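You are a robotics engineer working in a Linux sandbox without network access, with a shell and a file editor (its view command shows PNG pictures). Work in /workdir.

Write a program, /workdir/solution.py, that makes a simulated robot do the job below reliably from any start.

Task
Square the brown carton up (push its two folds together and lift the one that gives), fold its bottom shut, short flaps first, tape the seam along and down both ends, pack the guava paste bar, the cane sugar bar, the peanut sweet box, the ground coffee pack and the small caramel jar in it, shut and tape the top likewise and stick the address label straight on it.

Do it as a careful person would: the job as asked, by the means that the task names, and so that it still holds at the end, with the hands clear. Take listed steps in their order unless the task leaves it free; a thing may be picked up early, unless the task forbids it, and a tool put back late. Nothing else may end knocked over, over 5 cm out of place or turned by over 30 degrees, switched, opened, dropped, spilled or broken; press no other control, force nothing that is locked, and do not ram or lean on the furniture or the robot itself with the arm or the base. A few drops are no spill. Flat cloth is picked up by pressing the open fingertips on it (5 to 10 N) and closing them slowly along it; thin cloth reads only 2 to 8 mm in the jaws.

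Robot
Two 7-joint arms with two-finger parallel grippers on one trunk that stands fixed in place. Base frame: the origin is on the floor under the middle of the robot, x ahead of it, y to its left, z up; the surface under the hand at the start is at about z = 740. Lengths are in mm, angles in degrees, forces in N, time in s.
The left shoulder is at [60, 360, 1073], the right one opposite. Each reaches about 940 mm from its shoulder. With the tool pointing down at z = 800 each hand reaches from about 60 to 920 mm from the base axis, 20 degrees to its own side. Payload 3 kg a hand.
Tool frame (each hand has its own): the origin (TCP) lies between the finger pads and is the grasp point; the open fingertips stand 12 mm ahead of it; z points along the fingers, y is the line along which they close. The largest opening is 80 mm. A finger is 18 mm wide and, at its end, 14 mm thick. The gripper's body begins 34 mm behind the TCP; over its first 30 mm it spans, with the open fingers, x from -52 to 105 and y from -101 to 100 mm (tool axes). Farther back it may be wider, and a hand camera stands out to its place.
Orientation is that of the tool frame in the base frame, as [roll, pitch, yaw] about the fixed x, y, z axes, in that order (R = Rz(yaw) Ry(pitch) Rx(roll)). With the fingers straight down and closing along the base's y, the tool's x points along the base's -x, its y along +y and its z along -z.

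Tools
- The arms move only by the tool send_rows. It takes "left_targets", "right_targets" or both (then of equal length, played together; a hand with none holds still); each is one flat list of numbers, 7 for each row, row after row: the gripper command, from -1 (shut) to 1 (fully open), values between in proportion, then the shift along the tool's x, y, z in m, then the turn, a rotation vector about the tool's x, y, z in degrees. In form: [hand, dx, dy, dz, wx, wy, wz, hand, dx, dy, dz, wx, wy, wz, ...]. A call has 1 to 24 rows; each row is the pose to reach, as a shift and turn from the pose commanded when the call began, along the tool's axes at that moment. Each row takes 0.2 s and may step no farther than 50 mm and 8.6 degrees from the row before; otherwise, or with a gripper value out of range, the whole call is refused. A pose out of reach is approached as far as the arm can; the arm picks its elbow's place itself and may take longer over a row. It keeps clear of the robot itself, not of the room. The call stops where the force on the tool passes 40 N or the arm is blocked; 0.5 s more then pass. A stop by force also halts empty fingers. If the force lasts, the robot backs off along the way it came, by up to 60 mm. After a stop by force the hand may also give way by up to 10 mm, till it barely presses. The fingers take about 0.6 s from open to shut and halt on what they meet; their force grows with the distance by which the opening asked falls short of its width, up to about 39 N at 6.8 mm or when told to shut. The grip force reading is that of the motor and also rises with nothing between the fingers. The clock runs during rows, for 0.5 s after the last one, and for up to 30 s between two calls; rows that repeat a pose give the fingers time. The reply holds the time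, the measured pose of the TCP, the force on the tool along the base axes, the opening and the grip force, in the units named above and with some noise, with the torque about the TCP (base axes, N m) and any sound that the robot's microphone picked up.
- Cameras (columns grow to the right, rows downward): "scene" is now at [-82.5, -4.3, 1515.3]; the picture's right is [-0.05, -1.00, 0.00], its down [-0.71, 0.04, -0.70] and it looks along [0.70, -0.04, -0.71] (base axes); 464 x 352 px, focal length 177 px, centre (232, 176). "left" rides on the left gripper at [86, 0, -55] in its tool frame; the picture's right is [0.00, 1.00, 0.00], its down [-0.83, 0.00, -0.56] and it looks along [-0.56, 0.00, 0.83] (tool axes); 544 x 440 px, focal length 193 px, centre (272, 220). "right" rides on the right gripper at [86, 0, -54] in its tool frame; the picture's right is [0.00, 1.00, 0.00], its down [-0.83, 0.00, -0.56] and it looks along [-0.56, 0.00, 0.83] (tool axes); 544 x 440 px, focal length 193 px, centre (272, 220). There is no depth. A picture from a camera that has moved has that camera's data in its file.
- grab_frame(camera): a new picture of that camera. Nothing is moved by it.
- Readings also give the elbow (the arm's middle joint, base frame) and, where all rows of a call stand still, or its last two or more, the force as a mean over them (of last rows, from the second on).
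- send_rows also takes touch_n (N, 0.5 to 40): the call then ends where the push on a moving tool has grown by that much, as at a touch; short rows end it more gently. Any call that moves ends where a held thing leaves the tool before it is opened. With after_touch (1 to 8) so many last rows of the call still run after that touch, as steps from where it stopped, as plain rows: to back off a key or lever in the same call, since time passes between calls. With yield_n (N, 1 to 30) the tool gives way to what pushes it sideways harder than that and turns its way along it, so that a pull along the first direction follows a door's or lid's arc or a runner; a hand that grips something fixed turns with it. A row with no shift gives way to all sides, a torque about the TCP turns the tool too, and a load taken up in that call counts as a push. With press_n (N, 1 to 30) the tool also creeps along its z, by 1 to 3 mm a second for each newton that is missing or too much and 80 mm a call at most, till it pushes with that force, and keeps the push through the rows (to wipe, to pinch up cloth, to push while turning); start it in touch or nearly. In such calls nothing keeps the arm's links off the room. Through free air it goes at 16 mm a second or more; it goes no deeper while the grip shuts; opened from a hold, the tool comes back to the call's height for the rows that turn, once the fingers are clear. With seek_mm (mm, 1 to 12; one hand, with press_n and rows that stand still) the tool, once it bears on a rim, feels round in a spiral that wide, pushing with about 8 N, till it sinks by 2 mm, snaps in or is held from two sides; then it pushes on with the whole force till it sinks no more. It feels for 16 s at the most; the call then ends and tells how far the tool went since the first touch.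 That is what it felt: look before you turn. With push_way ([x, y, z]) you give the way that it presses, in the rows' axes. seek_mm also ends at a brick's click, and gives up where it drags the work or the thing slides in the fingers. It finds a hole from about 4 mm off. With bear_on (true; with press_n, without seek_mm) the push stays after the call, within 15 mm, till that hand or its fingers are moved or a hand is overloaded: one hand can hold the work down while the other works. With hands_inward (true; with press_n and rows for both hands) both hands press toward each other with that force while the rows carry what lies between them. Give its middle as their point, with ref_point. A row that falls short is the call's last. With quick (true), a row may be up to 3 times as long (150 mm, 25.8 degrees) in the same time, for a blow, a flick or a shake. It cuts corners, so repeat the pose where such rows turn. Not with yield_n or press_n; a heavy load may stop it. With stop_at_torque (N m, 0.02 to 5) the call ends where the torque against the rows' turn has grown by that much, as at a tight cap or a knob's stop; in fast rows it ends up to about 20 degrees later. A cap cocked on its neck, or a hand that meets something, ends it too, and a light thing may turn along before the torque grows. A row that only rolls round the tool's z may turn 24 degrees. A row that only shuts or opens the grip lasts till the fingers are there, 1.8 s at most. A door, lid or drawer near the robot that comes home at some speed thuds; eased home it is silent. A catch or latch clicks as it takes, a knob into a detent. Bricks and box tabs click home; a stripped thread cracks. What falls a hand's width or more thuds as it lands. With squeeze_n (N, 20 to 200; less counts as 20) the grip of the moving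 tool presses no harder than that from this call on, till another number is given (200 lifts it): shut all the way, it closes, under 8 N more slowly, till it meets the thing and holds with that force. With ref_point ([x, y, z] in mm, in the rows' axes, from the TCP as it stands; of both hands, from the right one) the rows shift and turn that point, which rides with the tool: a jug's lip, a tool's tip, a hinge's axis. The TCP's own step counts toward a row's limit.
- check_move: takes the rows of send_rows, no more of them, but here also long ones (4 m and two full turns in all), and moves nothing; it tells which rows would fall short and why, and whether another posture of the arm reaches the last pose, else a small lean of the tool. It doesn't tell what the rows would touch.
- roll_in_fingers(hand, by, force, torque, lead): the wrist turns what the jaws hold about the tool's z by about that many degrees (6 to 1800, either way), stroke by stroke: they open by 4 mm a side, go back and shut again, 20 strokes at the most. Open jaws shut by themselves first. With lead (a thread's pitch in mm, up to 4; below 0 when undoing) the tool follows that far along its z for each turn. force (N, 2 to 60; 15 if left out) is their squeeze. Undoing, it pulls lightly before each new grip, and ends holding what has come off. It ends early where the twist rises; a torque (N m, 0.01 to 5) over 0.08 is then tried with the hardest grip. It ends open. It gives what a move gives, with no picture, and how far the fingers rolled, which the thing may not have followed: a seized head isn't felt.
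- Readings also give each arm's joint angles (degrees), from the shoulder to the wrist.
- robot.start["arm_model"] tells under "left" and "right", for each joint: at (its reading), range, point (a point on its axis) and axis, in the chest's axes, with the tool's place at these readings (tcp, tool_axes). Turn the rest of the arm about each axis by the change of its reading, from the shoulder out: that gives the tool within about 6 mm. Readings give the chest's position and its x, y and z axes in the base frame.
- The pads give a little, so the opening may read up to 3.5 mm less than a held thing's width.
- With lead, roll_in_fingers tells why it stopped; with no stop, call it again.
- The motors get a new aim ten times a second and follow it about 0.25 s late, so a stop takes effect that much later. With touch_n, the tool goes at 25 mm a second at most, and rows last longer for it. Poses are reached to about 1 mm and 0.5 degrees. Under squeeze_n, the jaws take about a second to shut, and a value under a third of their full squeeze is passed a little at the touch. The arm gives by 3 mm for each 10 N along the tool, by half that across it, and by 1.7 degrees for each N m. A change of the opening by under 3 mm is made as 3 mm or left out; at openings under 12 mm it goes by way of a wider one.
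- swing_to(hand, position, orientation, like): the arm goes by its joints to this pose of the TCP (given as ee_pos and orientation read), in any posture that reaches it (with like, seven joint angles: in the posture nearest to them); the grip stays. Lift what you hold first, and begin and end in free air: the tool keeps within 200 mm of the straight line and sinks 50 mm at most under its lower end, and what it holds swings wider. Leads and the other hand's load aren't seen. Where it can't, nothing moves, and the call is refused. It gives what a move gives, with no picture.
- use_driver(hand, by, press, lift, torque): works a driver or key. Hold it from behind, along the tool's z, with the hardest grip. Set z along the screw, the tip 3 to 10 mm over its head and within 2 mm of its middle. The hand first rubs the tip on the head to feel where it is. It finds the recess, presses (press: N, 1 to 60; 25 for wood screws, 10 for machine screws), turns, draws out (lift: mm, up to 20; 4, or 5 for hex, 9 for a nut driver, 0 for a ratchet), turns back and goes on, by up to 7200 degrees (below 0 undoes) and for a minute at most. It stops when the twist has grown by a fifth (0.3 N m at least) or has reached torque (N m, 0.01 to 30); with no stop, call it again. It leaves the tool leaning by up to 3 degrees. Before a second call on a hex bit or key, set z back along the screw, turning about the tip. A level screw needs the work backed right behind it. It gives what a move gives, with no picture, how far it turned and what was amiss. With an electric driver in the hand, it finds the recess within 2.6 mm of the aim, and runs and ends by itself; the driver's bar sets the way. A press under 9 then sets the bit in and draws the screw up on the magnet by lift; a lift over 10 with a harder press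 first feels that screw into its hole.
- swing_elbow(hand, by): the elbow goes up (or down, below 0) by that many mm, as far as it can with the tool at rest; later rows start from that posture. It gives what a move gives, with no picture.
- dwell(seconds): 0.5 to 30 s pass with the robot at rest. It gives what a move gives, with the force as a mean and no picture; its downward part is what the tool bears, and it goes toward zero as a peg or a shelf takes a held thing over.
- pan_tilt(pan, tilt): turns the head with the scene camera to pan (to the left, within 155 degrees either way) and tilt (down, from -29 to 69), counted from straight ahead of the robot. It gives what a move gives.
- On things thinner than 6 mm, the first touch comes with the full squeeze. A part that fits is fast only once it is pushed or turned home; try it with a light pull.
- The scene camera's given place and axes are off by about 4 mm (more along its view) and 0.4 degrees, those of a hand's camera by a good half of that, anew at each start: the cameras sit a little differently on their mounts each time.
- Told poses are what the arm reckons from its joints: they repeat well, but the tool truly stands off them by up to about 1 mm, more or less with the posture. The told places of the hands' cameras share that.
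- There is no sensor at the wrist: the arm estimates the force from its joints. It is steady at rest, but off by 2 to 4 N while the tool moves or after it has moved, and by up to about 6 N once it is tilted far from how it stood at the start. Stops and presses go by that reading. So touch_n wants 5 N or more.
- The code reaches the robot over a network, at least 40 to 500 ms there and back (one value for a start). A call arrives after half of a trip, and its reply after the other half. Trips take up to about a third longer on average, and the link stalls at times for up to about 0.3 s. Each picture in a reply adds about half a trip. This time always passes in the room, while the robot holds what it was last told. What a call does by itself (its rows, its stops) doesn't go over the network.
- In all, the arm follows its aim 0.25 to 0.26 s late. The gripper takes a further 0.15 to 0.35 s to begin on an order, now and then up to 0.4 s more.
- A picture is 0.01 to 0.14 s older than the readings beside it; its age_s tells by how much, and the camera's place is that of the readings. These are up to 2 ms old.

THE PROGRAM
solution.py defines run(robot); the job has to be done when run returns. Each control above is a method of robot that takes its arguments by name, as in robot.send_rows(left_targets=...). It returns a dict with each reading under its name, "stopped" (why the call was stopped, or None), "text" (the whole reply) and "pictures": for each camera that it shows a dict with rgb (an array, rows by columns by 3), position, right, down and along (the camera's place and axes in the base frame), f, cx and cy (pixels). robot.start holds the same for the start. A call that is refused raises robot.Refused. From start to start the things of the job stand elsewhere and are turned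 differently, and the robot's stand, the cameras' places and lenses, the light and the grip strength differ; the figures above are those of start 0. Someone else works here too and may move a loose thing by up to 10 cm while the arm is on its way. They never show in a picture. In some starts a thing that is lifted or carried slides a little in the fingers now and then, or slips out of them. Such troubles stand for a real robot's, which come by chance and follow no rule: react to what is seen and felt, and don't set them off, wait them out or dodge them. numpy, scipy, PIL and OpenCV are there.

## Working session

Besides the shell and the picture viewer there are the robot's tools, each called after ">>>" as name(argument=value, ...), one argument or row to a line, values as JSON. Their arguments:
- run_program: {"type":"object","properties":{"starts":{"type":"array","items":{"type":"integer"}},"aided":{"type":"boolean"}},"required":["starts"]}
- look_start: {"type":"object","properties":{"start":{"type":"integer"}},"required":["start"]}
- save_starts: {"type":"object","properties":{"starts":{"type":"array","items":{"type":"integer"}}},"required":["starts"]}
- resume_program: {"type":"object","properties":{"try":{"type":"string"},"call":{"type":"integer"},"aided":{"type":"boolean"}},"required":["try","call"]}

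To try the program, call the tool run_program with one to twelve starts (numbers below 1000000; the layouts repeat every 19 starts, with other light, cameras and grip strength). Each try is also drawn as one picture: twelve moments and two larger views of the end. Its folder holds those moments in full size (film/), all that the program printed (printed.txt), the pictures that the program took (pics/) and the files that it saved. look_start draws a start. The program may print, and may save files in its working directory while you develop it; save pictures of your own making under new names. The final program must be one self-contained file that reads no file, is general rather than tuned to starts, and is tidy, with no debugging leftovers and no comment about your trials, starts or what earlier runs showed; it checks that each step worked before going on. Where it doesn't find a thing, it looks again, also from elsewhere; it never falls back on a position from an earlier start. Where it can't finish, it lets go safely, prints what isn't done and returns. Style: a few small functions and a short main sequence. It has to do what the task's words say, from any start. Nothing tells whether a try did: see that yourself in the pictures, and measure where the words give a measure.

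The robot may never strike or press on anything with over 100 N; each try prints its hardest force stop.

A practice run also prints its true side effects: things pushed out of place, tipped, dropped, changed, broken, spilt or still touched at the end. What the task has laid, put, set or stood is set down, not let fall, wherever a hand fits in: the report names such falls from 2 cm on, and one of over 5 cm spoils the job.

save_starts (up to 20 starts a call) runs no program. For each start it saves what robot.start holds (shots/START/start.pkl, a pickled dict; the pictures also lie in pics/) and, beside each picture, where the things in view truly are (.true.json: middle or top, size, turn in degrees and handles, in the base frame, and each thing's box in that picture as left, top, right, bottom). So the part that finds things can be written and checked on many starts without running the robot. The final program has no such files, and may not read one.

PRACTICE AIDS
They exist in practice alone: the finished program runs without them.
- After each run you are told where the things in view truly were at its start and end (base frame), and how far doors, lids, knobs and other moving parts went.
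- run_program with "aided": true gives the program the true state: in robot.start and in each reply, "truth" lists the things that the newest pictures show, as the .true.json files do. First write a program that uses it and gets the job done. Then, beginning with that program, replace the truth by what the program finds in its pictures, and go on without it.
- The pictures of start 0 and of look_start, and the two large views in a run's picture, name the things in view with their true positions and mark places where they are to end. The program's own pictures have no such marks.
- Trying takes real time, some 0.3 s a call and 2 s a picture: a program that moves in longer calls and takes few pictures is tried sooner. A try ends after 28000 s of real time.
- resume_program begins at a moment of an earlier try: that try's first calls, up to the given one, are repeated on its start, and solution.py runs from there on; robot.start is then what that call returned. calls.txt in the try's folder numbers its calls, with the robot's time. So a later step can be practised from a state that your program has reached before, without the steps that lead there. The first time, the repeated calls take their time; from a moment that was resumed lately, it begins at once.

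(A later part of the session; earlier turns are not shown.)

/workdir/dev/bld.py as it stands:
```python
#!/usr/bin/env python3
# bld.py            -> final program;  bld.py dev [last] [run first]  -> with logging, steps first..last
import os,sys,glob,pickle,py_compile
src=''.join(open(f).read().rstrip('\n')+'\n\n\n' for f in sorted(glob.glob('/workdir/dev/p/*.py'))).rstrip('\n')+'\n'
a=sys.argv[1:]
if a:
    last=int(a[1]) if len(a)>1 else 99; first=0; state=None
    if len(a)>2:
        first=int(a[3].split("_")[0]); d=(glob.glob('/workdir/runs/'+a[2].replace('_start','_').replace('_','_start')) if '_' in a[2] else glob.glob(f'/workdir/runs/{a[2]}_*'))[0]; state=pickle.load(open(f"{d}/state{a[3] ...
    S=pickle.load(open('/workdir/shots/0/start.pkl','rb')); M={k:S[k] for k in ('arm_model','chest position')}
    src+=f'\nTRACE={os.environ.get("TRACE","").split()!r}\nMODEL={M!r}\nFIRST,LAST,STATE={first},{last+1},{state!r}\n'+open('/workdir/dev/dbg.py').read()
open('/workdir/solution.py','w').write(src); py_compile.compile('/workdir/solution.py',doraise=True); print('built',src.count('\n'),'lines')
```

```bash
cd /workdir/dev; rm -rf p_158; cp -r p p_158; cat p/b_*.py p/c_*.py
```

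```text
# ---------------------------------------------------------------- shapes

Block = namedtuple("Block", "middle half axes")
CORNERS = np.array(list(product((-1, 1), repeat=3)), float)


def block(middle, size, axes=np.eye(3)):
    return Block(vec(*middle), vec(*size) / 2, axes)


def drum(middle, diameter, height):
    return [block(middle, (diameter, 0.27 * diameter, height), turn(Z, a)) for a in range(0, 180, 30)]


def placed(blocks, origin, axes):
    return [Block(origin + axes @ b.middle, b.half, axes @ b.axes) for b in blocks]


def corners(b):
    return b.middle + (CORNERS * b.half) @ b.axes.T


def skin(b, spacing=12):
    """Points spread over a block's faces."""
    grid = np.array(list(product(*(steps(-h, h, spacing) for h in b.half))))
    return b.middle + grid[np.isclose(abs(grid), b.half).any(1)] @ b.axes.T


def gap(points, blocks):
    """The least distance from points to blocks, below 0 where they enter one."""
    beyond = [abs((points - b.middle) @ b.axes) - b.half for b in blocks]
    return min(((np.linalg.norm(np.maximum(d, 0), axis=1) + np.minimum(d.max(1), 0)).min() for d in beyond),
               default=np.inf)


HAND = np.vstack([skin(b) for b in (
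    block((0, 0, -72), (56, 200, 76)), block((-37, 0, -63), (30, 30, 43)),
    block((88, 0, -63), (33, 20, 43)), *drum((0, 0, -220), 96, 220)[::2])])
TABLE_TOP = block((870, 0, TABLE - 50), (700, 1600, 100))
FINGER = skin(block((0, 0, -11), (18, 14, 46)), 8)


def room(way, blocks):
    """How far a hand keeps from blocks at these way points."""
    return min((gap(np.vstack([HAND, FINGER + (opening / 2 + 7) * Y, FINGER - (opening / 2 + 7) * Y]) @ R.T + p, blocks)
                for p, R, opening in way), default=np.inf)


def nearest_first(wanted, low, high, step=5):
    return sorted(steps(low, high, step), key=lambda value: abs(value - wanted))


Form = namedtuple("Form", "coloured solid", defaults=[()])


@dataclass(frozen=True)
class Thing:
    """A rigid thing on the table. Its form is given about a point of the table's top."""
    x: float
    y: float
    yaw: float
    form: Form

    def at(self, along, across, height):
        return vec(self.x, self.y, TABLE) + turn(Z, self.yaw) @ (along, across, height)

    def blocks(self):
        """The parts that show its colour."""
        return placed(self.form.coloured, self.at(0, 0, 0), turn(Z, self.yaw))

    def body(self):
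        return placed(self.form.solid, self.at(0, 0, 0), turn(Z, self.yaw))

    def distance(self, other):
        return np.hypot(self.x - other.x, self.y - other.y)


END, SIDE, WALL, FLAP, CARD = 122.0, 86.5, 101.0, 85.0, 4.0
RIMS = {"lying": TABLE, "bottom up": TABLE + FLAP + WALL + 1, "upright": TABLE + WALL + 2}


@dataclass(frozen=True)
class Carton:
    """The carton. Standing, u runs along its seam and w to the left of that; lying, u runs through it.

    corner is the angle between its walls. near and far (short), left and right (long) are the
    angles of the upper flaps: 0 straight up, 90 shut, below 0 spread outward.
    """
    x: float
    y: float
    yaw: float
    stance: str
    corner: float = 90.0
    near: float = 0.0
    far: float = 0.0
    left: float = 0.0
    right: float = 0.0

    @property
    def u(self):
        return heading(self.yaw)

    @property
    def w(self):
        return heading(self.yaw + 90)

    @property
    def across(self):
        """From the middle to the left wall's middle."""
        return SIDE * heading(self.yaw + self.corner)

    def at(self, u, w, z):
        """A point by its place from the middle of the rim (lying: of the table under the carton)."""
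        return vec(self.x, self.y, RIMS[self.stance] + z) + u * self.u + w * self.w

    def blocks(self):
        across = heading(self.corner)
        depth = WALL + (0 if self.stance == "upright" else FLAP)
        parts = [block((0, 0, 2 - depth), (2 * END, 2 * SIDE, CARD))] if self.stance == "upright" else []
        for foot, along, half, sunk, angle in (
                (-END * X, across, SIDE, CARD, self.near), (END * X, -across, SIDE, CARD, self.far),
                (SIDE * across, X, END, 0, self.left), (-SIDE * across, -X, END, 0, self.right)):
            wall = frame(Z, along)
            flap = turn(along, angle) @ wall
            parts += [block(foot - depth / 2 * Z, (2 * half, CARD, depth), wall),
                      block(foot - sunk * Z + FLAP / 2 * flap[:, 2], (2 * half - 6, CARD, FLAP), flap)]
        if self.stance == "lying":
            return placed(parts, self.at(-WALL / 2, 0, 4 + SIDE * across[1]), frame(-self.u, -self.w))
        return placed(parts, self.at(0, 0, 0), turn(Z, self.yaw))


def bar(length, width, height):
    return [block((0, 0, height / 2), (length, width, height))]


GUN, LABEL = "tape gun", "address label"
COFFEE, PEANUT, GUAVA = "ground coffee pack", "peanut sweet box", "guava paste bar"
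CANE, JAR = "cane sugar bar", "small caramel jar"
GOODS = {COFFEE: (95, 52, 38), PEANUT: (90, 45, 34), GUAVA: (95, 48, 32), CANE: (85, 50, 28), JAR: (52, 52, 60)}
HANDLE = block((4, 0, 29), (124, 22, 28))
PAPER = block((0, 0, 75), (114, 76, 0.4))
GUN_BODY = [HANDLE, *drum((129.5, 29.5, 29), 108, 58), block((155, -15, 29), (180, 54, 58))]
GUN_ON_PLATE = Form([HANDLE, *drum((129.5, 29.5, 56), 76, 4)], GUN_BODY)
GUN_UPSET = Form([block((-3, 0, 25), (106, 20, 24)), block((130, -52, 52), (46, 16, 4))],
                 placed(GUN_BODY, 58 * Z, turn(X, 180)))
GUN_ON_EDGE = Form(*(placed(part, vec(0, 28, 8), turn(Y, -6) @ turn(X, 78)) for part in GUN_ON_PLATE))
FORMS = {**{name: [Form(bar(*GOODS[name]), bar(*GOODS[name]))] for name in (COFFEE, PEANUT, GUAVA)},
         CANE: [Form([block((0, 0, 26), (85, 50, 4))], bar(*GOODS[CANE]))],
         JAR: [Form(drum((0, 0, 56), 50, 8), drum((0, 0, 30), 52, 60))],
         GUN: [GUN_ON_PLATE, GUN_UPSET, GUN_ON_EDGE],
         LABEL: [Form([PAPER], [PAPER, block((26, 0, 37.5), (118, 120, 75))])]}
# ---------------------------------------------------------------- seeing

def above(value, level, width):
    return np.clip((value - level) / width, -1, 1)


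def both(*tests):
    return np.min(tests, axis=0)


def surround(image):
    """The median over a wide patch about each pixel."""
    return cv2.medianBlur(np.uint8(np.clip(40 * image + 20.5, 0, 255)), 151) / 40 - 0.5


def is_yellow(red, yellow, light):
    """Gloss and overexposure make it paler and greener."""
    return both(above(yellow - red, 0.3, 0.12), above(red + 0.3 * (yellow + light), -0.12, 0.06),
                above(yellow + 0.3 * light, 0.27, 0.1))


COLOURS = {
    "card": lambda red, yellow, light: both(above(yellow - 0.22 * red, 0.08, 0.03), above(red, -0.06, 0.05)),
    GUN: lambda red, yellow, light: both(above(red, 0.55, 0.15), above(-yellow, -0.3, 0.1)),
    LABEL: lambda red, yellow, light: both(above(light, 0.3, 0.2), above(-yellow, -0.1, 0.05)),
    GUAVA: lambda red, yellow, light: both(above(red - 0.6 * surround(red), 0.3, 0.15), above(-yellow, -0.25, 0.1)),
    CANE: lambda red, yellow, light: both(above(light, 0.28, 0.15), above(red - yellow, -0.34, 0.08), above(-red, -0.2, 0.08)),
    COFFEE: lambda red, yellow, light: both(above(-red, 0.16, 0.08), above(yellow, -0.02, 0.05), above(-light, -0.3, 0.1)),
    PEANUT: is_yellow,
    JAR: is_yellow,
}


class View:
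    """A hand camera's picture as redness, yellowness and lightness, counted from those of the table."""

    def __init__(self, picture):
        self.picture = picture
        rgb = cv2.GaussianBlur(np.float32(picture["rgb"]), (0, 0), 0.6)
        r, g, b = np.log(rgb[:int(picture["cy"] + 0.25 * picture["f"])] + 4).transpose(2, 0, 1)
        self.tints = np.dstack([r - g, g - b, (r + g + b) / 3])
        for far, side in ((880, 540), (1220, 720)):
            table = self.sample(self.tints, plane(TABLE, 10, far, side), np.nan).reshape(-1, 3)
            table = table[np.isfinite(table[:, 0])]
            if len(table) > 400:
                break
        dull = table[:, 0] + table[:, 1]
        self.tints[..., :2] -= np.median(table[dull <= np.percentile(dull, 40), :2], axis=0)
        self.tints[..., 2] -= surround(self.tints[..., 2])

    def project(self, points):
        """Columns and rows, whole numbers being the pixels' middles."""
        p = self.picture
        right, low, depth = ((points - p["position"]) @ vec(*p[axis]) for axis in ("right", "down", "along"))
        scale = p["f"] / np.maximum(depth, 1)
        return np.stack([p["cx"] - 0.5 + right * scale, p["cy"] - 0.5 + low * scale], -1)

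    def shows(self, colour, blocks):
        """Whether each of them has some of the colour, and none is cut off by the picture's lower edge."""
        found = self.evidence(colour)
        return all(self.project(corners(b))[:, 1].max() < len(found) and self.sample(found, skin(b, 8)[None]).max() > 0
                   for b in blocks)

    def covered(self, colour, thing):
        """How many more pixels within a thing's outline have the colour than have not."""
        found = self.evidence(colour)
        return np.sum(found * outline(found.shape, [self.project(corners(b)) for b in thing.blocks()]))

    def sample(self, image, points, outside=0.0):
        return cv2.remap(image, np.float32(self.project(points)), None, cv2.INTER_LINEAR, borderValue=(outside,) * 3)

    def evidence(self, colour):
        """From -1 to 1 for each pixel: how well it has that colour, print and creases aside."""
        found = np.float32(COLOURS[colour](*self.tints.transpose(2, 0, 1)))
        found = cv2.morphologyEx(found, cv2.MORPH_CLOSE, np.ones((3, 3) if colour == "card" else (7, 7)))
        inside = binary_erosion(binary_fill_holes(found > 0))
        return np.where(inside, np.float32(1), found)


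def plane(height, spacing, far, side=720):
    """A grid over the table from its near edge on, at a height."""
    x, y = np.meshgrid(np.arange(520, far, spacing), np.arange(-side, side, spacing), indexing="ij")
    return np.dstack([x, y, np.full(x.shape, height)])


def outline(shape, polygons):
    mask = np.zeros(shape, np.uint8)
    for points in polygons:
        cv2.fillConvexPoly(mask, cv2.convexHull(np.int32(np.clip(points, -1e4, 1e4) * 16)), 1, shift=4)
    return mask


Cover = namedtuple("Cover", "score area thing")


def fit(views, colour, *guesses, **strides):
    """Adjust the named fields of a thing until its outline covers its colour in all views.

    Of several guesses the first counts, unless a later one comes out clearly better.
    Gives the thing and the share of its outline that has the colour.
    """
    maps = [cv2.resize(view.evidence(colour), None, fx=2, fy=2) for view in views]

    def cover(thing):
        points = np.array([corners(b) for b in thing.blocks()])
        masks = [outline(image.shape, 2 * view.project(points) + 0.5) for view, image in zip(views, maps)]
        areas = [cv2.countNonZero(mask) for mask in masks]
        return Cover(sum(cv2.mean(image, mask)[0] * area for image, mask, area in zip(maps, masks, areas)),
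                     sum(areas), thing)

    def climb(thing, scales):
        best = cover(thing)
        for scale in scales:
            for _ in range(12):
                before = best
                for (name, stride), sign in product(strides.items(), (scale, -scale)):
                    moved = replace(best.thing, **{name: getattr(best.thing, name) + sign * stride})
                    best = max(best, cover(moved), key=lambda result: result.score)
                if best is before:
                    break
        return best

    rough = [climb(guess, (1, 1 / 2, 1 / 4)) for guess in guesses]
    best = max(rough, key=lambda result: result.score + 0.015 * result.area * (result is rough[0]))
    best = climb(best.thing, (1 / 8, 1 / 16, 1 / 32))
    return best.thing, (1 + best.score / max(best.area, 1)) / 2


def search(view, colour, form, yaws, hidden=(), far=970.0, spacing=4):
    """Slide a form over the table at these yaws: where it fits its colour best, and how well."""
    shape = form.coloured
    grid = plane(TABLE + max(corners(b)[:, 2].max() for b in shape), spacing, far)
    found = np.maximum(view.evidence(colour), 0)
    found[outline(found.shape, [view.project(corners(b)) for b in hidden]) > 0] = 0
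    found = view.sample(found, grid)
    reach = int(max(np.linalg.norm(corners(b)[:, :2], axis=1).max() for b in shape) / spacing) + 5
    best = (-np.inf, None)
    for yaw in yaws:
        inner = outline((2 * reach + 1,) * 2, [corners(b)[:, 1::-1] / spacing + reach
                                               for b in placed(shape, np.zeros(3), turn(Z, yaw))])
        ring = cv2.dilate(inner, np.ones((7, 7))) - inner
        score = cv2.filter2D(found, -1, inner / inner.sum() - 1.3 * ring / ring.sum(), borderType=cv2.BORDER_CONSTANT)
        if score.max() > best[0]:
            best = (score.max(), Thing(*grid.reshape(-1, 3)[score.argmax(), :2], yaw, form))
    return best[1], best[0]


def left_edge(view):
    """How far to the left the table's own colour goes."""
    strip = plane(TABLE, 8, 900)
    tints = np.median(view.sample(view.tints, strip, 1.0), axis=0)
    other = (abs(tints) @ (1, 1, 0.4) > 0.22) & (strip[0, :, 1] > 400)
    return strip[0, other, 1].min(initial=720)
```

```bash
cd /workdir/dev; cat p/e_*.py p/i_*.py
```

```text
# ---------------------------------------------------------------- squaring the carton

def astride(carton, fold, corner):
    """The right hand over the lying tube's upper right edge: one finger on its side, one above its top.

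    fold tells how far to the left of the carton's middle the fold on the table lies.
    """
    (c, s), lean = cs(corner), np.interp(corner, (40, 60), (-0.04, 0.12))
    R = frame(lean * carton.w - 0.36 * carton.u - Z, -heading(carton.yaw + 40))
    lower = 80 * R[2, 1]
    tip = carton.at(15, fold - 242 - 170 * c + lower * min(c / s, lean), max(4 + 170 * s - lower, 4))
    return tip - R @ (-9, -40, 12), R, 80


def at_folds(carton, corner, apart=0):
    """Both hands' fingers against the lying carton's folds while it opens to that corner angle.

    A steep wall meets the left hand's body instead of its fingers. The hand draws back
    for that at first; once the wall is too steep to wedge it, the carton slides instead.
    """
    def overhang(angle):
        return max(9, 54 - 55 / np.tan(np.radians(angle)))

    left = 120 + 85 * cs(carton.corner)[0] + overhang(np.clip(corner + 3, carton.corner, max(68, carton.corner)))
    fold = left - overhang(corner) + 5 * (corner > carton.corner)
    return dict(left=(carton.at(0, left + apart, 13.5), down(carton.w), 50),
                right=astride(carton, fold - apart, corner))


def above_by(ways, height):
    return {hand: raised(way, height) for hand, way in ways.items()}


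def in_turn(*ways):
    """Way points for both hands, one after another, as a list for each hand."""
    return {hand: [way[hand] for way in ways] for hand in ways[0]}


def flat_clearance(carton, obstacles):
    """How far the flat carton, and the hands that open it, keep from obstacles."""
    sheet = block(carton.at(0, 0, 6), (WALL + 2 * FLAP, 2 * (END + SIDE), 12))
    hands = [*at_folds(carton, 2, 12).values(), at_folds(carton, 92, 12)["left"]]
    return min(room(hands, obstacles), gap(skin(sheet, 20), obstacles))


def flat_spot(obstacles):
    options = [Carton(586, y, 0, "lying", 2) for y in nearest_first(-90, -130, 130)]
    return roomiest(options, lambda option: flat_clearance(option, obstacles), 12)


def slide_flat(bench):
    """Slide the flat carton under the fingertips to its spot."""
    def fingertips(carton):
        return {hand: (carton.at(-30, 120 * side, 22.5 - 0.75 * side), down(-carton.u), 60)
                for hand, side in SIDES.items()}

    goal = flat_spot(bench.obstacles())
    for _ in range(4):
        carton = bench.find_flat_carton()
        if np.hypot(carton.x - goal.x, carton.y - goal.y) < 8 and abs(carton.yaw) < 3:
            return
        bench.move(**in_turn(above_by(fingertips(carton), 140), above_by(fingertips(carton), 12)))
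        bench.move(**fingertips(carton), step=4)
        bench.move(**fingertips(goal), step=15, swivel=2)
        bench.move(**above_by(fingertips(goal), 150))
    raise Failed("the flat carton does not follow the fingers")


def open_out(bench):
    """Push the folds together and lift the one that gives until the side walls stand upright."""
    carton, corner = bench.carton, bench.carton.corner
    start = at_folds(carton, corner, 12)
    for hand, (p, R, _) in start.items():
        bench.swing(hand, p + 160 * Z, R)
    bench.move(**above_by(start, 30))
    bench.move(**start, step=8)
    bench.move(**at_folds(carton, corner), step=4)
    if corner < 25:
        bench.press("right", np.interp(corner, (10, 25), (27, 18)), carton.w)
    for higher, force in ((5, 27), (9, 27), (16, 27), (25, 25), (34, 20)):
        if higher > corner + 1:
            rise = 170 * (cs(higher)[1] - cs(corner)[1])
            bench.rub("right", rise * Z, force, carton.w, step=rise / 6)
            corner = higher
    miss = bench.aim["right"][0] - at_folds(carton, corner + 0.1)["right"][0]

    def on_arc(angle):
        ways = at_folds(carton, angle)
        p, R, opening = ways["right"]
        return dict(ways, right=(p + miss * np.interp(angle, (72, 92), (1, 0)), R, opening))

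    bench.move(**in_turn(*(on_arc(angle) for angle in (*steps(2, 70, 2.6), *steps(71.3, 92, 1.3)) if angle > corner + 1)))
    bench.press("right", 18, -Z, bear_on=True)
    require(bench.pose("right")[0][2] > TABLE + 168, "the carton has not opened")


def overbend(bench):
    """Bend the upright tube past square as far as it goes, since the creases spring back."""
    carton = bench.carton
    upright = bench.pose("right")[0]
    fold = (upright - astride(carton, 0, 90)[0]) @ carton.w
    bench.shift("left", 16 * carton.w + 16 * Z, step=6)
    bench.move(left=[raised(bench.aim["left"], 200), (carton.at(0, fold + 200, 300),)])
    for first, last, force in ((90, 110, 17), (110, 132, 12)):
        arc = np.array([astride(carton, fold, corner)[0] for corner in steps(first, last, 2)])
        bench.move(right=[(p,) for p in bench.aim["right"][0] + arc[1:] - arc[0]], **bench.pushing("right", force, -Z))
    bench.press("right", 20, -Z, rows=10)
    there = bench.pose("right")[0]
    bent = 90 + np.degrees(np.arccos(min(1, 1 + (there - upright)[2] / 170)))
    fold = (there - astride(carton, 0, bent)[0]) @ carton.w
    bench.move(right=[raised(astride(carton, fold, corner), 6) for corner in steps(bent, 66, 4)])
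    bench.shift("right", 160 * Z)
    bench.carton = replace(carton, y=carton.at(0, fold - 145, 0)[1], corner=72)


def square_up(bench):
    if bench.carton.corner > 2:
        bench.measure_carton()
    if bench.carton.corner < 8:
        slide_flat(bench)
    bench.carton = replace(bench.carton, corner=max(bench.carton.corner, 2.5))
    open_out(bench)
    overbend(bench)
    require(bench.measure_carton().corner > 55, "the carton has sprung back")


def work_spot(bench):
    """The standing carton, turned so that both arms get at its ends and placed clear of the gun."""
    y = max(-25, gun_stand(bench, bench.obstacles(GUN)).at(GRIP, 0, 0)[1] + 262)
    return dict(x=626, y=y, yaw=np.interp(y, (-30, 70), (-45, -39)))


def stand_up(bench):
    """Take the lying tube by its upper bottom flap and stand it with that end up."""
    carton = bench.carton
    goal = Carton(**work_spot(bench), stance="bottom up", corner=carton.corner)
    p, R = carton.at(-121, -SIDE * cs(carton.corner)[0], 175), frame(carton.u, -carton.w)
    bench.park("left")
    bench.move(right=[(p + 170 * Z, down(-carton.u), 40), (p - 36 * carton.u + 120 * Z, R),
                      (p - 36 * carton.u,), (p,)])
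    bench.grip("right", 0)
    require(bench.width("right") > 1.2, "the flap is not between the fingers")
    bench.shift("right", 170 * Z, step=25)
    hanging = goal.at(0, 0, 158) - goal.across
    bench.move(right=[(hanging + 60 * Y, down(-Y)), (hanging, down(-goal.u))])
    bench.move(right=(goal.at(0, 0, FLAP - 10) - goal.across,), step=10)
    bench.grip("right", 28)
    bench.shift("right", 120 * Z)
    bench.carton = goal
    bench.measure_carton()


# ---------------------------------------------------------------- packing

# The flattest bars lie at the ends, where the short flaps dip in as they are folded.
Slot = namedtuple("Slot", "u w z pitches roll facing")
SLOTS = {GUAVA: Slot(64, -14, -52, (10,), -28, 1), CANE: Slot(-64, -14, -54, (10,), 28, 1),
         PEANUT: Slot(0, 27, -66, (31,), 0, 1), COFFEE: Slot(0, 27, -28, (26, 18, 38), 0, 1),
         JAR: Slot(0, -51, -41, (31,), 0, -1)}
Style = namedtuple("Style", "twist pitch roll by_its_end", defaults=(0, False))
ANY_STYLE = [Style(twist + half, pitch, roll, by_its_end)
             for roll, by_its_end in ((0, False), (0, True), (10, False), (-10, False), (20, False), (-20, False))
             for twist in (0, 15, -15, 30, -30, 38, -38) for pitch in (26, 10, 38, 46) for half in (0, 180)]


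def goods_grasp(name, thing, style):
    (length, width, height), (twist, pitch, roll, by_its_end) = GOODS[name], style
    along = by_its_end * np.sign(cs(twist)[0]) * (18 - length / 2)
    opening = min(80, width + (28 if twist % 180 and name != JAR else 20))
    return thing.at(along, 0, height - (pitch > 12) * 4), down(heading(thing.yaw + twist), pitch, roll), opening


def best_grasp(bench, name, thing, styles):
    """The style in which to take a thing, and the room that this leaves."""
    def clearance(style):
        return bench.grasp_room("left", goods_grasp(name, thing, style), bench.around(name), ease=0.3)

    style = roomiest(styles, clearance, 4)
    return style, clearance(style)


def packing_styles(name):
    return [Style(twist, pitch) for pitch in SLOTS[name].pitches
            for twist in range(0, 360, 20 if name == JAR else 180)]


def lift_goods(bench, name, style):
    way = bench.approach("left", name, lambda thing: goods_grasp(name, thing, style))
    bench.take("left", way, GOODS[name][1], 4 + abs(style.roll) / 2)
    bench.shift("left", 40 * Z, step=12)


def set_down(bench, name, p):
    bench.move(left=(p + 60 * Z,))
    bench.lower("left", p)
    require(bench.pose("left")[0][2] < p[2] + 10, "something is under it")
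    bench.grip("left", GOODS[name][1] + 10)
    bench.shift("left", 200 * Z)


def work_clearance(bench):
    """A function that tells how far blocks keep from where the carton is going to be worked on."""
    area = skin(block((610, work_spot(bench)["y"] + 140, TABLE), (280, 200, 10)), 20)
    if bench.carton.stance != "lying":
        return partial(gap, area)
    flat = flat_spot(bench.obstacles(*GOODS))
    return lambda blocks: min(gap(area, blocks), flat_clearance(flat, blocks) - 9)


def bring_into_the_open(bench, name, neighbours_too=True):
    """Take a thing in whatever way it can be taken, and put it where the hand has room."""
    thing, from_work = bench.things[name], work_clearance(bench)
    style, _ = best_grasp(bench, name, thing, ANY_STYLE)
    others = [other for other in GOODS if other != name and other in bench.things]
    if others and neighbours_too and room([goods_grasp(name, thing, style)], bench.obstacles(name)) < 0:
        bring_into_the_open(bench, min(others, key=lambda other: thing.distance(bench.things[other])), False)
        style, _ = best_grasp(bench, name, thing, ANY_STYLE)
    level = style._replace(twist=0, roll=0)

    def clearance(spot):
        body, = replace(spot, form=Form(bar(*GOODS[name]))).blocks()
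        free = min(gap(skin(body), bench.obstacles(name)) - 15, from_work([body]) - 10)
        if free < 0:
            return free - 50
        return min(free, *(bench.grasp_room("left", goods_grasp(name, spot, way), bench.around(name), ease=1)
                           for way in (level, packing_styles(name)[0])))

    edge = left_edge(*next(bench.lookouts("left")))
    spots = [replace(thing, x=x, y=y, yaw=yaw)
             for x, y, yaw in product(range(600, 790, 30), np.arange(250, edge - 85, 30), (0, 90))]
    spot = roomiest(sorted(spots, key=thing.distance), clearance, 12)
    lift_goods(bench, name, style)
    p, R, _ = goods_grasp(name, spot, level)
    bench.shift("left", 50 * Z)
    bench.carry("left", p + 90 * Z, R)
    set_down(bench, name, p)
    bench.find(name)


def make_room(bench):
    from_work = work_clearance(bench)
    for name in sorted(GOODS, key=lambda name: -bench.things[name].y):
        if from_work(bench.things[name].body()) < 0:
            bring_into_the_open(bench, name)


def pack(bench, name):
    carton, slot = bench.measure_carton(), SLOTS[name]
    bench.find(name)
    if best_grasp(bench, name, bench.things[name], packing_styles(name))[1] < 1:
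        bring_into_the_open(bench, name)
    style, _ = best_grasp(bench, name, bench.things[name], packing_styles(name))
    lift_goods(bench, name, style)
    p, R = carton.at(slot.u, slot.w, slot.z), down(slot.facing * carton.w, style.pitch, slot.facing * slot.roll)
    bench.move(left=lifted(bench.aim["left"]))
    bench.swing("left", vec(640, carton.y + 280, 1000), down(Y, style.pitch))
    bench.move(left=(vec(*p[:2], 990), R))
    set_down(bench, name, p)
    del bench.things[name]
```

```bash
cd /workdir/dev; ./bld.py; python3 -m pyflakes ../solution.py 2>&1 | head; grep -n -i -E "start ?[0-9]|run [0-9]|debug|trial" ../solution.py | head
```

```text
built 1648 lines
python3.13: No module named pyflakes
137:        def trial(swivel):
143:        return roomiest(map(trial, (0, 35, -35)), lambda result: result[1], 20)
```

>>> run_program(
  starts=[168,169,170,171,172,173,174,175,176,177,178,179],
)

```text
start 168: the program ran to its end; ended at 1130 s after 509 calls; force stops 1, the hardest at 40 N; side effects: none; picture: runs/159_start168/film.png
truly, at the start (base frame, mm): brown carton middle [683.0, 55.0, 742.0], turned -86.0 degrees; guava paste bar middle [630.0, 424.0, 756.0], turned 46.0 degrees; brown carton inside top [639.0, 52.0, 828.0], turned -86.0 degrees; cane sugar bar middle [720.0, 303.0, 754.0], turned -178.0 degrees; peanut sweet box middle [870.0, 240.0, 757.0], turned 106.0 degrees; ground coffee pack middle [594.0, 288.0, 759.0], turned -52.0 degrees; small caramel jar middle [847.0, 346.0, 770.0], turned 140.0 degrees; address label middle [715.0, -531.0, 815.0], turned -100.0 degrees; brown carton back bottom flap middle [602.0, -121.0, 752.0], turned to 0.0 degrees (shut 90.0, open 0.0); brown carton left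 bottom flap middle [591.0, 83.0, 749.0], turned to 0.0 degrees (shut 90.0, open 0.0); brown carton back wall middle [695.0, -115.0, 752.0], turned to 178.0 degrees (shut 90.0, open 0.0); brown carton left wall middle [681.0, 90.0, 749.0], turned to 2.0 degrees (shut 90.0, open 0.0); brown carton front bottom flap middle [590.0, 48.0, 742.0], turned to 0.0 degrees (shut 90.0, open 0.0); brown carton left top flap middle [770.0, 96.0, 749.0], turned to 0.0 degrees (shut 90.0, open 0.0); brown carton back top flap middle [789.0, -108.0, 752.0], turned to 0.0 degrees (shut 90.0, open 0.0)
truly, at the end (base frame, mm): brown carton middle [568.0, -89.0, 792.0], turned 135.0 degrees; address label middle [598.0, -52.0, 845.0], turned -135.0 degrees; brown carton left top flap middle [682.0, -83.0, 839.0], turned to 89.9 degrees (shut 90.0, open 0.0); brown carton front top flap middle [598.0, -59.0, 843.0], turned to 90.1 degrees (shut 90.0, open 0.0); red tape gun middle [761.0, -389.0, 769.0], turned 1.0 degrees; brown carton left wall middle [713.0, -112.0, 792.0], turned to 87.8 degrees (shut 90.0, open 0.0); brown carton right top flap middle [573.0, 31.0, 839.0], turned to 89.9 degrees (shut 90.0, open 0.0); label feeder middle [741.0, -535.0, 777.0], turned -100.0 degrees; brown carton back top flap middle [656.0, 7.0, 843.0], turned to 90.0 degrees (shut 90.0, open 0.0); brown carton right wall middle [541.0, 60.0, 792.0], turned to 87.8 degrees (shut 90.0, open 0.0); brown carton back wall middle [686.0, 37.0, 792.0], turned to 92.2 degrees (shut 90.0, open 0.0)
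truly, parts that move: brown carton back bottom flap turns from 90 (shut) to 0 (open) degrees: 0 at the start, -89.8 to 90.4 on the way, 90 at the end; brown carton left bottom flap turns from 90 (shut) to 0 (open) degrees: 0 at the start, 0 to 124.3 on the way, 89.7 at the end; brown carton back wall turns from 90 (shut) to 0 (open) degrees: 178 at the start, 45 to 178 on the way, 92.2 at the end; brown carton left wall turns from 90 (shut) to 0 (open) degrees: 2 at the start, 2 to 135 on the way, 87.8 at the end; brown carton front bottom flap turns from 90 (shut) to 0 (open) degrees: 0 at the start, -109 to 90.3 on the way, 90 at the end; brown carton left top flap turns from 90 (shut) to 0 (open) degrees: 0 at the start, -100.3 to 125 on the way, 89.9 at the end; brown carton back top flap turns from 90 (shut) to 0 (open) degrees: 0 at the start, -108.7 to 90.3 on the way, 90 at the end; brown carton front top flap turns from 90 (shut) to 0 (open) degrees: 0 at the start, -89.1 to 90.3 on the way, 90.1 at the end
Trouble at 'square the carton up': stopped in row 7 (right hand): the force on the tool passed its limit at 40 N (the readings are from after the stop); the commanded pose is now the measured one

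start 169: the program ran to its end; ended at 1246 s after 623 calls; force stops 0; side effects: none; picture: runs/159_start169/film.png
truly, at the start (base frame, mm): guava paste bar middle [888.0, 256.0, 756.0], turned 135.0 degrees; brown carton inside top [665.0, 75.0, 828.0], turned -90.0 degrees; cane sugar bar middle [648.0, 271.0, 754.0], turned -12.0 degrees; peanut sweet box middle [821.0, 438.0, 757.0], turned -116.0 degrees; ground coffee pack middle [712.0, 410.0, 759.0], turned -14.0 degrees; small caramel jar middle [658.0, 490.0, 770.0], turned -168.0 degrees; address label middle [695.0, -485.0, 815.0], turned -90.0 degrees; brown carton back bottom flap middle [616.0, -95.0, 752.0], turned to 0.0 degrees (shut 90.0, open 0.0); brown carton front bottom flap middle [616.0, 75.0, 742.0], turned to 0.0 degrees (shut 90.0, open 0.0); brown carton left bottom flap middle [620.0, 110.0, 749.0], turned to 0.0 degrees (shut 90.0, open 0.0); brown carton back wall middle [710.0, -95.0, 752.0], turned to 178.0 degrees (shut 90.0, open 0.0); brown carton left wall middle [710.0, 110.0, 749.0], turned to 2.0 degrees (shut 90.0, open 0.0); brown carton back top flap middle [804.0, -95.0, 752.0], turned to 0.0 degrees (shut 90.0, open 0.0); red tape gun middle [724.0, -316.0, 769.0], turned 2.0 degrees; brown carton left top flap middle [800.0, 110.0, 749.0], turned to 0.0 degrees (shut 90.0, open 0.0); brown carton front top flap middle [804.0, 75.0, 742.0], turned to 0.0 degrees (shut 90.0, open 0.0)
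truly, at the end (base frame, mm): brown carton middle [570.0, -109.0, 792.0], turned 139.0 degrees; address label middle [591.0, -111.0, 845.0], turned -163.0 degrees; red tape gun middle [716.0, -298.0, 769.0], turned -10.0 degrees; brown carton left top flap middle [685.0, -95.0, 839.0], turned to 89.9 degrees (shut 90.0, open 0.0); brown carton front top flap middle [599.0, -76.0, 843.0], turned to 90.2 degrees (shut 90.0, open 0.0); label feeder middle [721.0, -485.0, 777.0], turned -90.0 degrees; brown carton left wall middle [718.0, -123.0, 792.0], turned to 88.8 degrees (shut 90.0, open 0.0); brown carton back top flap middle [654.0, -8.0, 843.0], turned to 90.0 degrees (shut 90.0, open 0.0); brown carton right top flap middle [568.0, 10.0, 839.0], turned to 89.9 degrees (shut 90.0, open 0.0); brown carton right wall middle [535.0, 38.0, 792.0], turned to 88.8 degrees (shut 90.0, open 0.0); brown carton back wall middle [682.0, 24.0, 792.0], turned to 91.2 degrees (shut 90.0, open 0.0)
truly, parts that move: brown carton back bottom flap turns from 90 (shut) to 0 (open) degrees: 0 at the start, -89.7 to 90.3 on the way, 90 at the end; brown carton front bottom flap turns from 90 (shut) to 0 (open) degrees: 0 at the start, -109.3 to 90.3 on the way, 90 at the end; brown carton left bottom flap turns from 90 (shut) to 0 (open) degrees: 0 at the start, 0 to 127.7 on the way, 89.7 at the end; brown carton back wall turns from 90 (shut) to 0 (open) degrees: 178 at the start, 45 to 178 on the way, 91.2 at the end; brown carton left wall turns from 90 (shut) to 0 (open) degrees: 2 at the start, 2 to 135 on the way, 88.8 at the end; brown carton back top flap turns from 90 (shut) to 0 (open) degrees: 0 at the start, -109.7 to 90.3 on the way, 90 at the end; brown carton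 left top flap turns from 90 (shut) to 0 (open) degrees: 0 at the start, -99.6 to 128.3 on the way, 89.9 at the end; brown carton front top flap turns from 90 (shut) to 0 (open) degrees: 0 at the start, -89.9 to 90.4 on the way, 90.2 at the end
Trouble at 'press the label on': the label does not lie straight on the carton
Trouble at 'press the label on': the carton does not look as it should
Trouble at 'press the label on': the carton does not look as it should
Trouble at 'press the label on': the carton does not look as it should
Trouble at 'press the label on': the carton does not look as it should
Trouble at 'press the label on': the carton does not look as it should
Trouble at 'press the label on': the carton does not look as it should
Trouble at 'press the label on': the carton does not look as it should
Not done: press the label on; put the gun back

start 170: the program ran to its end; ended at 1026 s after 525 calls; force stops 0; side effects: none; picture: runs/159_start170/film.png
truly, at the start (base frame, mm): guava paste bar middle [610.0, 280.0, 756.0], turned -88.0 degrees; brown carton inside top [619.0, 70.0, 828.0], turned -87.0 degrees; cane sugar bar middle [705.0, 280.0, 754.0], turned -88.0 degrees; peanut sweet box middle [867.0, 281.0, 757.0], turned 126.0 degrees; ground coffee pack middle [736.0, 390.0, 759.0], turned 148.0 degrees; small caramel jar middle [571.0, 403.0, 770.0], turned -113.0 degrees; address label middle [695.0, -485.0, 815.0], turned -90.0 degrees; brown carton back bottom flap middle [577.0, -102.0, 752.0], turned to 0.0 degrees (shut 90.0, open 0.0); brown carton front bottom flap middle [570.0, 68.0, 742.0], turned to 0.0 degrees (shut 90.0, open 0.0); brown carton back wall middle [671.0, -98.0, 752.0], turned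 to 178.0 degrees (shut 90.0, open 0.0); brown carton left bottom flap middle [572.0, 103.0, 749.0], turned to 0.0 degrees (shut 90.0, open 0.0); brown carton left wall middle [662.0, 107.0, 749.0], turned to 2.0 degrees (shut 90.0, open 0.0); brown carton back top flap middle [765.0, -93.0, 752.0], turned to 0.0 degrees (shut 90.0, open 0.0); brown carton front top flap middle [757.0, 76.0, 742.0], turned to 0.0 degrees (shut 90.0, open 0.0); brown carton left top flap middle [752.0, 111.0, 749.0], turned to 0.0 degrees (shut 90.0, open 0.0)
truly, at the end (base frame, mm): brown carton middle [566.0, -88.0, 792.0], turned 136.0 degrees; address label middle [611.0, -64.0, 845.0], turned -135.0 degrees; red tape gun middle [724.0, -317.0, 769.0], turned 2.0 degrees; brown carton left top flap middle [681.0, -80.0, 839.0], turned to 89.9 degrees (shut 90.0, open 0.0); label feeder middle [721.0, -485.0, 777.0], turned -90.0 degrees; brown carton front top flap middle [596.0, -57.0, 843.0], turned to 90.2 degrees (shut 90.0, open 0.0); brown carton left wall middle [712.0, -109.0, 792.0], turned to 88.4 degrees (shut 90.0, open 0.0); brown carton right top flap middle [569.0, 32.0, 839.0], turned to 89.9 degrees (shut 90.0, open 0.0); brown carton back top flap middle [654.0, 9.0, 843.0], turned to 90.0 degrees (shut 90.0, open 0.0); brown carton right wall middle [538.0, 61.0, 792.0], turned to 88.4 degrees (shut 90.0, open 0.0); brown carton back wall middle [684.0, 40.0, 792.0], turned to 91.6 degrees (shut 90.0, open 0.0)
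truly, parts that move: brown carton back bottom flap turns from 90 (shut) to 0 (open) degrees: 0 at the start, -89.6 to 90.3 on the way, 90 at the end; brown carton front bottom flap turns from 90 (shut) to 0 (open) degrees: 0 at the start, -109.9 to 90.3 on the way, 90 at the end; brown carton back wall turns from 90 (shut) to 0 (open) degrees: 178 at the start, 45 to 178 on the way, 91.6 at the end; brown carton left bottom flap turns from 90 (shut) to 0 (open) degrees: 0 at the start, 0 to 123.7 on the way, 89.7 at the end; brown carton left wall turns from 90 (shut) to 0 (open) degrees: 2 at the start, 2 to 135 on the way, 88.4 at the end; brown carton back top flap turns from 90 (shut) to 0 (open) degrees: 0 at the start, -109.1 to 90.3 on the way, 90 at the end; brown carton front top flap turns from 90 (shut) to 0 (open) degrees: 0 at the start, -89.3 to 90.4 on the way, 90.2 at the end; brown carton left top flap turns from 90 (shut) to 0 (open) degrees: 0 at the start, -99.9 to 127.2 on the way, 89.9 at the end
Trouble at 'pack the cane sugar bar': it slipped out of the fingers

start 171: the program ran to its end; ended at 1076 s after 521 calls; force stops 0; side effects: none; picture: runs/159_start171/film.png
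truly, at the start (base frame, mm): brown carton middle [710.0, 75.0, 742.0], turned -90.0 degrees; guava paste bar middle [575.0, 258.0, 756.0], turned -54.0 degrees; brown carton inside top [665.0, 75.0, 828.0], turned -90.0 degrees; cane sugar bar middle [755.0, 309.0, 754.0], turned -83.0 degrees; peanut sweet box middle [847.0, 295.0, 757.0], turned 52.0 degrees; ground coffee pack middle [794.0, 488.0, 759.0], turned 75.0 degrees; small caramel jar middle [665.0, 386.0, 770.0], turned -84.0 degrees; address label middle [695.0, -485.0, 815.0], turned -90.0 degrees; brown carton back bottom flap middle [616.0, -95.0, 752.0], turned to 0.0 degrees (shut 90.0, open 0.0); brown carton front bottom flap middle [616.0, 75.0, 742.0], turned to 0.0 degrees (shut 90.0, open 0.0); brown carton left bottom flap middle [620.0, 110.0, 749.0], turned to 0.0 degrees (shut 90.0, open 0.0); brown carton back wall middle [710.0, -95.0, 752.0], turned to 178.0 degrees (shut 90.0, open 0.0); brown carton left wall middle [710.0, 110.0, 749.0], turned to 2.0 degrees (shut 90.0, open 0.0); brown carton back top flap middle [804.0, -95.0, 752.0], turned to 0.0 degrees (shut 90.0, open 0.0)
truly, at the end (base frame, mm): brown carton middle [580.0, -97.0, 792.0], turned 136.0 degrees; address label middle [621.0, -68.0, 845.0], turned -134.0 degrees; red tape gun middle [724.0, -317.0, 769.0], turned 2.0 degrees; brown carton left top flap middle [694.0, -88.0, 839.0], turned to 89.9 degrees (shut 90.0, open 0.0); brown carton front top flap middle [610.0, -66.0, 843.0], turned to 90.2 degrees (shut 90.0, open 0.0); label feeder middle [722.0, -485.0, 777.0], turned -90.0 degrees; brown carton left wall middle [726.0, -117.0, 792.0], turned to 87.9 degrees (shut 90.0, open 0.0); brown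 carton right top flap middle [582.0, 23.0, 839.0], turned to 89.9 degrees (shut 90.0, open 0.0); brown carton back top flap middle [666.0, 1.0, 843.0], turned to 90.0 degrees (shut 90.0, open 0.0); brown carton right wall middle [550.0, 52.0, 792.0], turned to 87.9 degrees (shut 90.0, open 0.0); brown carton back wall middle [696.0, 32.0, 792.0], turned to 92.1 degrees (shut 90.0, open 0.0)
truly, parts that move: brown carton back bottom flap turns from 90 (shut) to 0 (open) degrees: 0 at the start, -91.1 to 90.3 on the way, 90 at the end; brown carton front bottom flap turns from 90 (shut) to 0 (open) degrees: 0 at the start, -108.6 to 90.3 on the way, 90 at the end; brown carton left bottom flap turns from 90 (shut) to 0 (open) degrees: 0 at the start, 0 to 128.7 on the way, 89.7 at the end; brown carton back wall turns from 90 (shut) to 0 (open) degrees: 178 at the start, 45 to 178 on the way, 92.1 at the end; brown carton left wall turns from 90 (shut) to 0 (open) degrees: 2 at the start, 2 to 135 on the way, 87.9 at the end; brown carton back top flap turns from 90 (shut) to 0 (open) degrees: 0 at the start, -108.2 to 90.3 on the way, 90 at the end; brown carton left top flap turns from 90 (shut) to 0 (open) degrees: 0 at the start, -100.9 to 128.1 on the way, 89.9 at the end; brown carton front top flap turns from 90 (shut) to 0 (open) degrees: 0 at the start, -89 to 90.3 on the way, 90.2 at the end
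Trouble at 'pack the cane sugar bar': it slipped out of the fingers

start 172: the program ran to its end; ended at 917 s after 460 calls; force stops 0; side effects: none; picture: runs/159_start172/film.png
truly, at the start (base frame, mm): brown carton middle [677.0, 43.0, 742.0], turned -84.0 degrees; guava paste bar middle [700.0, 299.0, 756.0], turned 13.0 degrees; brown carton inside top [632.0, 38.0, 828.0], turned -84.0 degrees; cane sugar bar middle [581.0, 307.0, 754.0], turned 30.0 degrees; peanut sweet box middle [703.0, 540.0, 757.0], turned 98.0 degrees; ground coffee pack middle [857.0, 242.0, 759.0], turned 94.0 degrees; small caramel jar middle [581.0, 513.0, 770.0], turned -90.0 degrees; address label middle [728.0, -510.0, 815.0], turned -105.0 degrees; brown carton back bottom flap middle [600.0, -136.0, 752.0], turned to 0.0 degrees (shut 90.0, open 0.0); brown carton back wall middle [694.0, -127.0, 752.0], turned to 178.0 degrees (shut 90.0, open 0.0); brown carton front bottom flap middle [583.0, 33.0, 742.0], turned to 0.0 degrees (shut 90.0, open 0.0); brown carton left bottom flap middle [584.0, 69.0, 749.0], turned to 0.0 degrees (shut 90.0, open 0.0); brown carton back top flap middle [787.0, -117.0, 752.0], turned to 0.0 degrees (shut 90.0, open 0.0); brown carton left wall middle [673.0, 77.0, 749.0], turned to 2.0 degrees (shut 90.0, open 0.0); brown carton front top flap middle [770.0, 52.0, 742.0], turned to 0.0 degrees (shut 90.0, open 0.0); red tape gun middle [803.0, -305.0, 769.0], turned -5.0 degrees
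truly, at the end (base frame, mm): brown carton middle [567.0, -90.0, 792.0], turned 135.0 degrees; address label middle [609.0, -60.0, 845.0], turned -137.0 degrees; brown carton left top flap middle [681.0, -84.0, 839.0], turned to 89.9 degrees (shut 90.0, open 0.0); brown carton front top flap middle [598.0, -60.0, 843.0], turned to 90.1 degrees (shut 90.0, open 0.0); brown carton left wall middle [712.0, -114.0, 792.0], turned to 87.8 degrees (shut 90.0, open 0.0); red tape gun middle [805.0, -304.0, 769.0], turned -6.0 degrees; label feeder middle [754.0, -517.0, 777.0], turned -105.0 degrees; brown carton right top flap middle [572.0, 30.0, 839.0], turned to 89.9 degrees (shut 90.0, open 0.0); brown carton back top flap middle [655.0, 6.0, 843.0], turned to 90.1 degrees (shut 90.0, open 0.0); brown carton right wall middle [541.0, 60.0, 792.0], turned to 87.8 degrees (shut 90.0, open 0.0); brown carton back wall middle [686.0, 36.0, 792.0], turned to 92.2 degrees (shut 90.0, open 0.0)
truly, parts that move: brown carton back bottom flap turns from 90 (shut) to 0 (open) degrees: 0 at the start, -89.7 to 90.3 on the way, 90 at the end; brown carton back wall turns from 90 (shut) to 0 (open) degrees: 178 at the start, 45 to 178 on the way, 92.2 at the end; brown carton front bottom flap turns from 90 (shut) to 0 (open) degrees: 0 at the start, -108.9 to 90.3 on the way, 90 at the end; brown carton left bottom flap turns from 90 (shut) to 0 (open) degrees: 0 at the start, 0 to 124.7 on the way, 89.7 at the end; brown carton back top flap turns from 90 (shut) to 0 (open) degrees: 0 at the start, -109.1 to 90.3 on the way, 90.1 at the end; brown carton left wall turns from 90 (shut) to 0 (open) degrees: 2 at the start, 2 to 135 on the way, 87.8 at the end; brown carton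 front top flap turns from 90 (shut) to 0 (open) degrees: 0 at the start, -89.6 to 90.3 on the way, 90.1 at the end; brown carton left top flap turns from 90 (shut) to 0 (open) degrees: 0 at the start, -99 to 127 on the way, 89.9 at the end

start 173: the program ran to its end; ended at 1410 s after 601 calls; force stops 0; side effects: none; picture: runs/159_start173/film.png
truly, at the start (base frame, mm): brown carton middle [710.0, -25.0, 742.0], turned -90.0 degrees; guava paste bar middle [610.0, 180.0, 756.0], turned -88.0 degrees; brown carton inside top [665.0, -25.0, 828.0], turned -90.0 degrees; cane sugar bar middle [729.0, 157.0, 754.0], turned 79.0 degrees; peanut sweet box middle [841.0, 340.0, 757.0], turned -168.0 degrees; ground coffee pack middle [698.0, 369.0, 759.0], turned -10.0 degrees; small caramel jar middle [868.0, 136.0, 770.0], turned -170.0 degrees; address label middle [695.0, -585.0, 815.0], turned -90.0 degrees; brown carton back bottom flap middle [616.0, -195.0, 752.0], turned to 0.0 degrees (shut 90.0, open 0.0); brown carton back wall middle [710.0, -195.0, 752.0], turned to 178.0 degrees (shut 90.0, open 0.0); brown carton front bottom flap middle [616.0, -25.0, 742.0], turned to 0.0 degrees (shut 90.0, open 0.0); brown carton back top flap middle [804.0, -195.0, 752.0], turned to 0.0 degrees (shut 90.0, open 0.0); brown carton left bottom flap middle [620.0, 10.0, 749.0], turned to 0.0 degrees (shut 90.0, open 0.0); red tape gun middle [724.0, -416.0, 769.0], turned 2.0 degrees; brown carton left wall middle [710.0, 10.0, 749.0], turned to 2.0 degrees (shut 90.0, open 0.0); brown carton front top flap middle [804.0, -25.0, 742.0], turned to 0.0 degrees (shut 90.0, open 0.0)
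truly, at the end (base frame, mm): brown carton middle [686.0, 44.0, 876.0], turned 137.0 degrees; guava paste bar middle [600.0, 463.0, 756.0], turned 90.0 degrees; brown carton inside top [627.0, -20.0, 921.0], turned 137.0 degrees; cane sugar bar middle [660.0, 282.0, 754.0], turned 90.0 degrees; peanut sweet box middle [841.0, 340.0, 757.0], turned -168.0 degrees; ground coffee pack middle [698.0, 369.0, 759.0], turned -10.0 degrees; small caramel jar middle [868.0, 136.0, 770.0], turned -170.0 degrees; address label middle [695.0, -585.0, 815.0], turned -90.0 degrees; brown carton left bottom flap middle [685.0, -72.0, 923.0], turned to 90.0 degrees (shut 90.0, open 0.0); brown carton back bottom flap middle [596.0, -51.0, 927.0], turned to 89.9 degrees (shut 90.0, open 0.0); brown carton left wall middle [716.0, -102.0, 876.0], turned to 89.0 degrees (shut 90.0, open 0.0); brown carton back wall middle [566.0, -82.0, 876.0], turned to 91.0 degrees (shut 90.0, open 0.0); brown carton right bottom flap middle [568.0, 33.0, 923.0], turned to 90.0 degrees (shut 90.0, open 0.0); red tape gun middle [683.0, -431.0, 769.0], turned -11.0 degrees; brown carton right wall middle [536.0, 63.0, 876.0], turned to 89.0 degrees (shut 90.0, open 0.0); brown carton front bottom flap middle [657.0, 12.0, 927.0], turned to 90.3 degrees (shut 90.0, open 0.0)
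truly, parts that move: brown carton back bottom flap turns from 90 (shut) to 0 (open) degrees: 0 at the start, -89.8 to 90.3 on the way, 89.9 at the end; brown carton back wall turns from 90 (shut) to 0 (open) degrees: 178 at the start, 45 to 178 on the way, 91 at the end; brown carton front bottom flap turns from 90 (shut) to 0 (open) degrees: 0 at the start, -109.4 to 90.3 on the way, 90.3 at the end; brown carton back top flap turns from 90 (shut) to 0 (open) degrees: 0 at the start, 0 to 1.7 on the way, 0.6 at the end; brown carton left bottom flap turns from 90 (shut) to 0 (open) degrees: 0 at the start, 0 to 124.9 on the way, 90 at the end; brown carton left wall turns from 90 (shut) to 0 (open) degrees: 2 at the start, 2 to 135 on the way, 89 at the end; brown carton front top flap turns from 90 (shut) to 0 (open) degrees: 0 at the start, -1.3 to 1.5 on the way, 1.5 at the end; brown carton left top flap turns from 90 (shut) to 0 (open) degrees: 0 at the start, 0 to 0 on the way, 0 at the end
Trouble at 'tape the bottom': a pose was out of reach
Trouble at 'tape the bottom': a pose was out of reach
Trouble at 'tape the bottom': a pose was out of reach
Trouble at 'tape the bottom': a pose was out of reach
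Trouble at 'tape the bottom': a pose was out of reach
Trouble at 'tape the bottom': a pose was out of reach
Trouble at 'tape the bottom': a pose was out of reach
Trouble at 'tape the bottom': a pose was out of reach
Not done: tape the bottom; turn the carton over; set it straight; spread the long top flaps; spread the short top flaps; pack the guava paste bar; pack the cane sugar bar; pack the peanut sweet box; pack the ground coffee pack; pack the small caramel jar; fold the short top flaps; fold the long top flaps; tape the top; lay the label on it; press the label on; put the gun back

start 174: the program ran to its end; ended at 1456 s after 579 calls; force stops 0; side effects: none; picture: runs/159_start174/film.png
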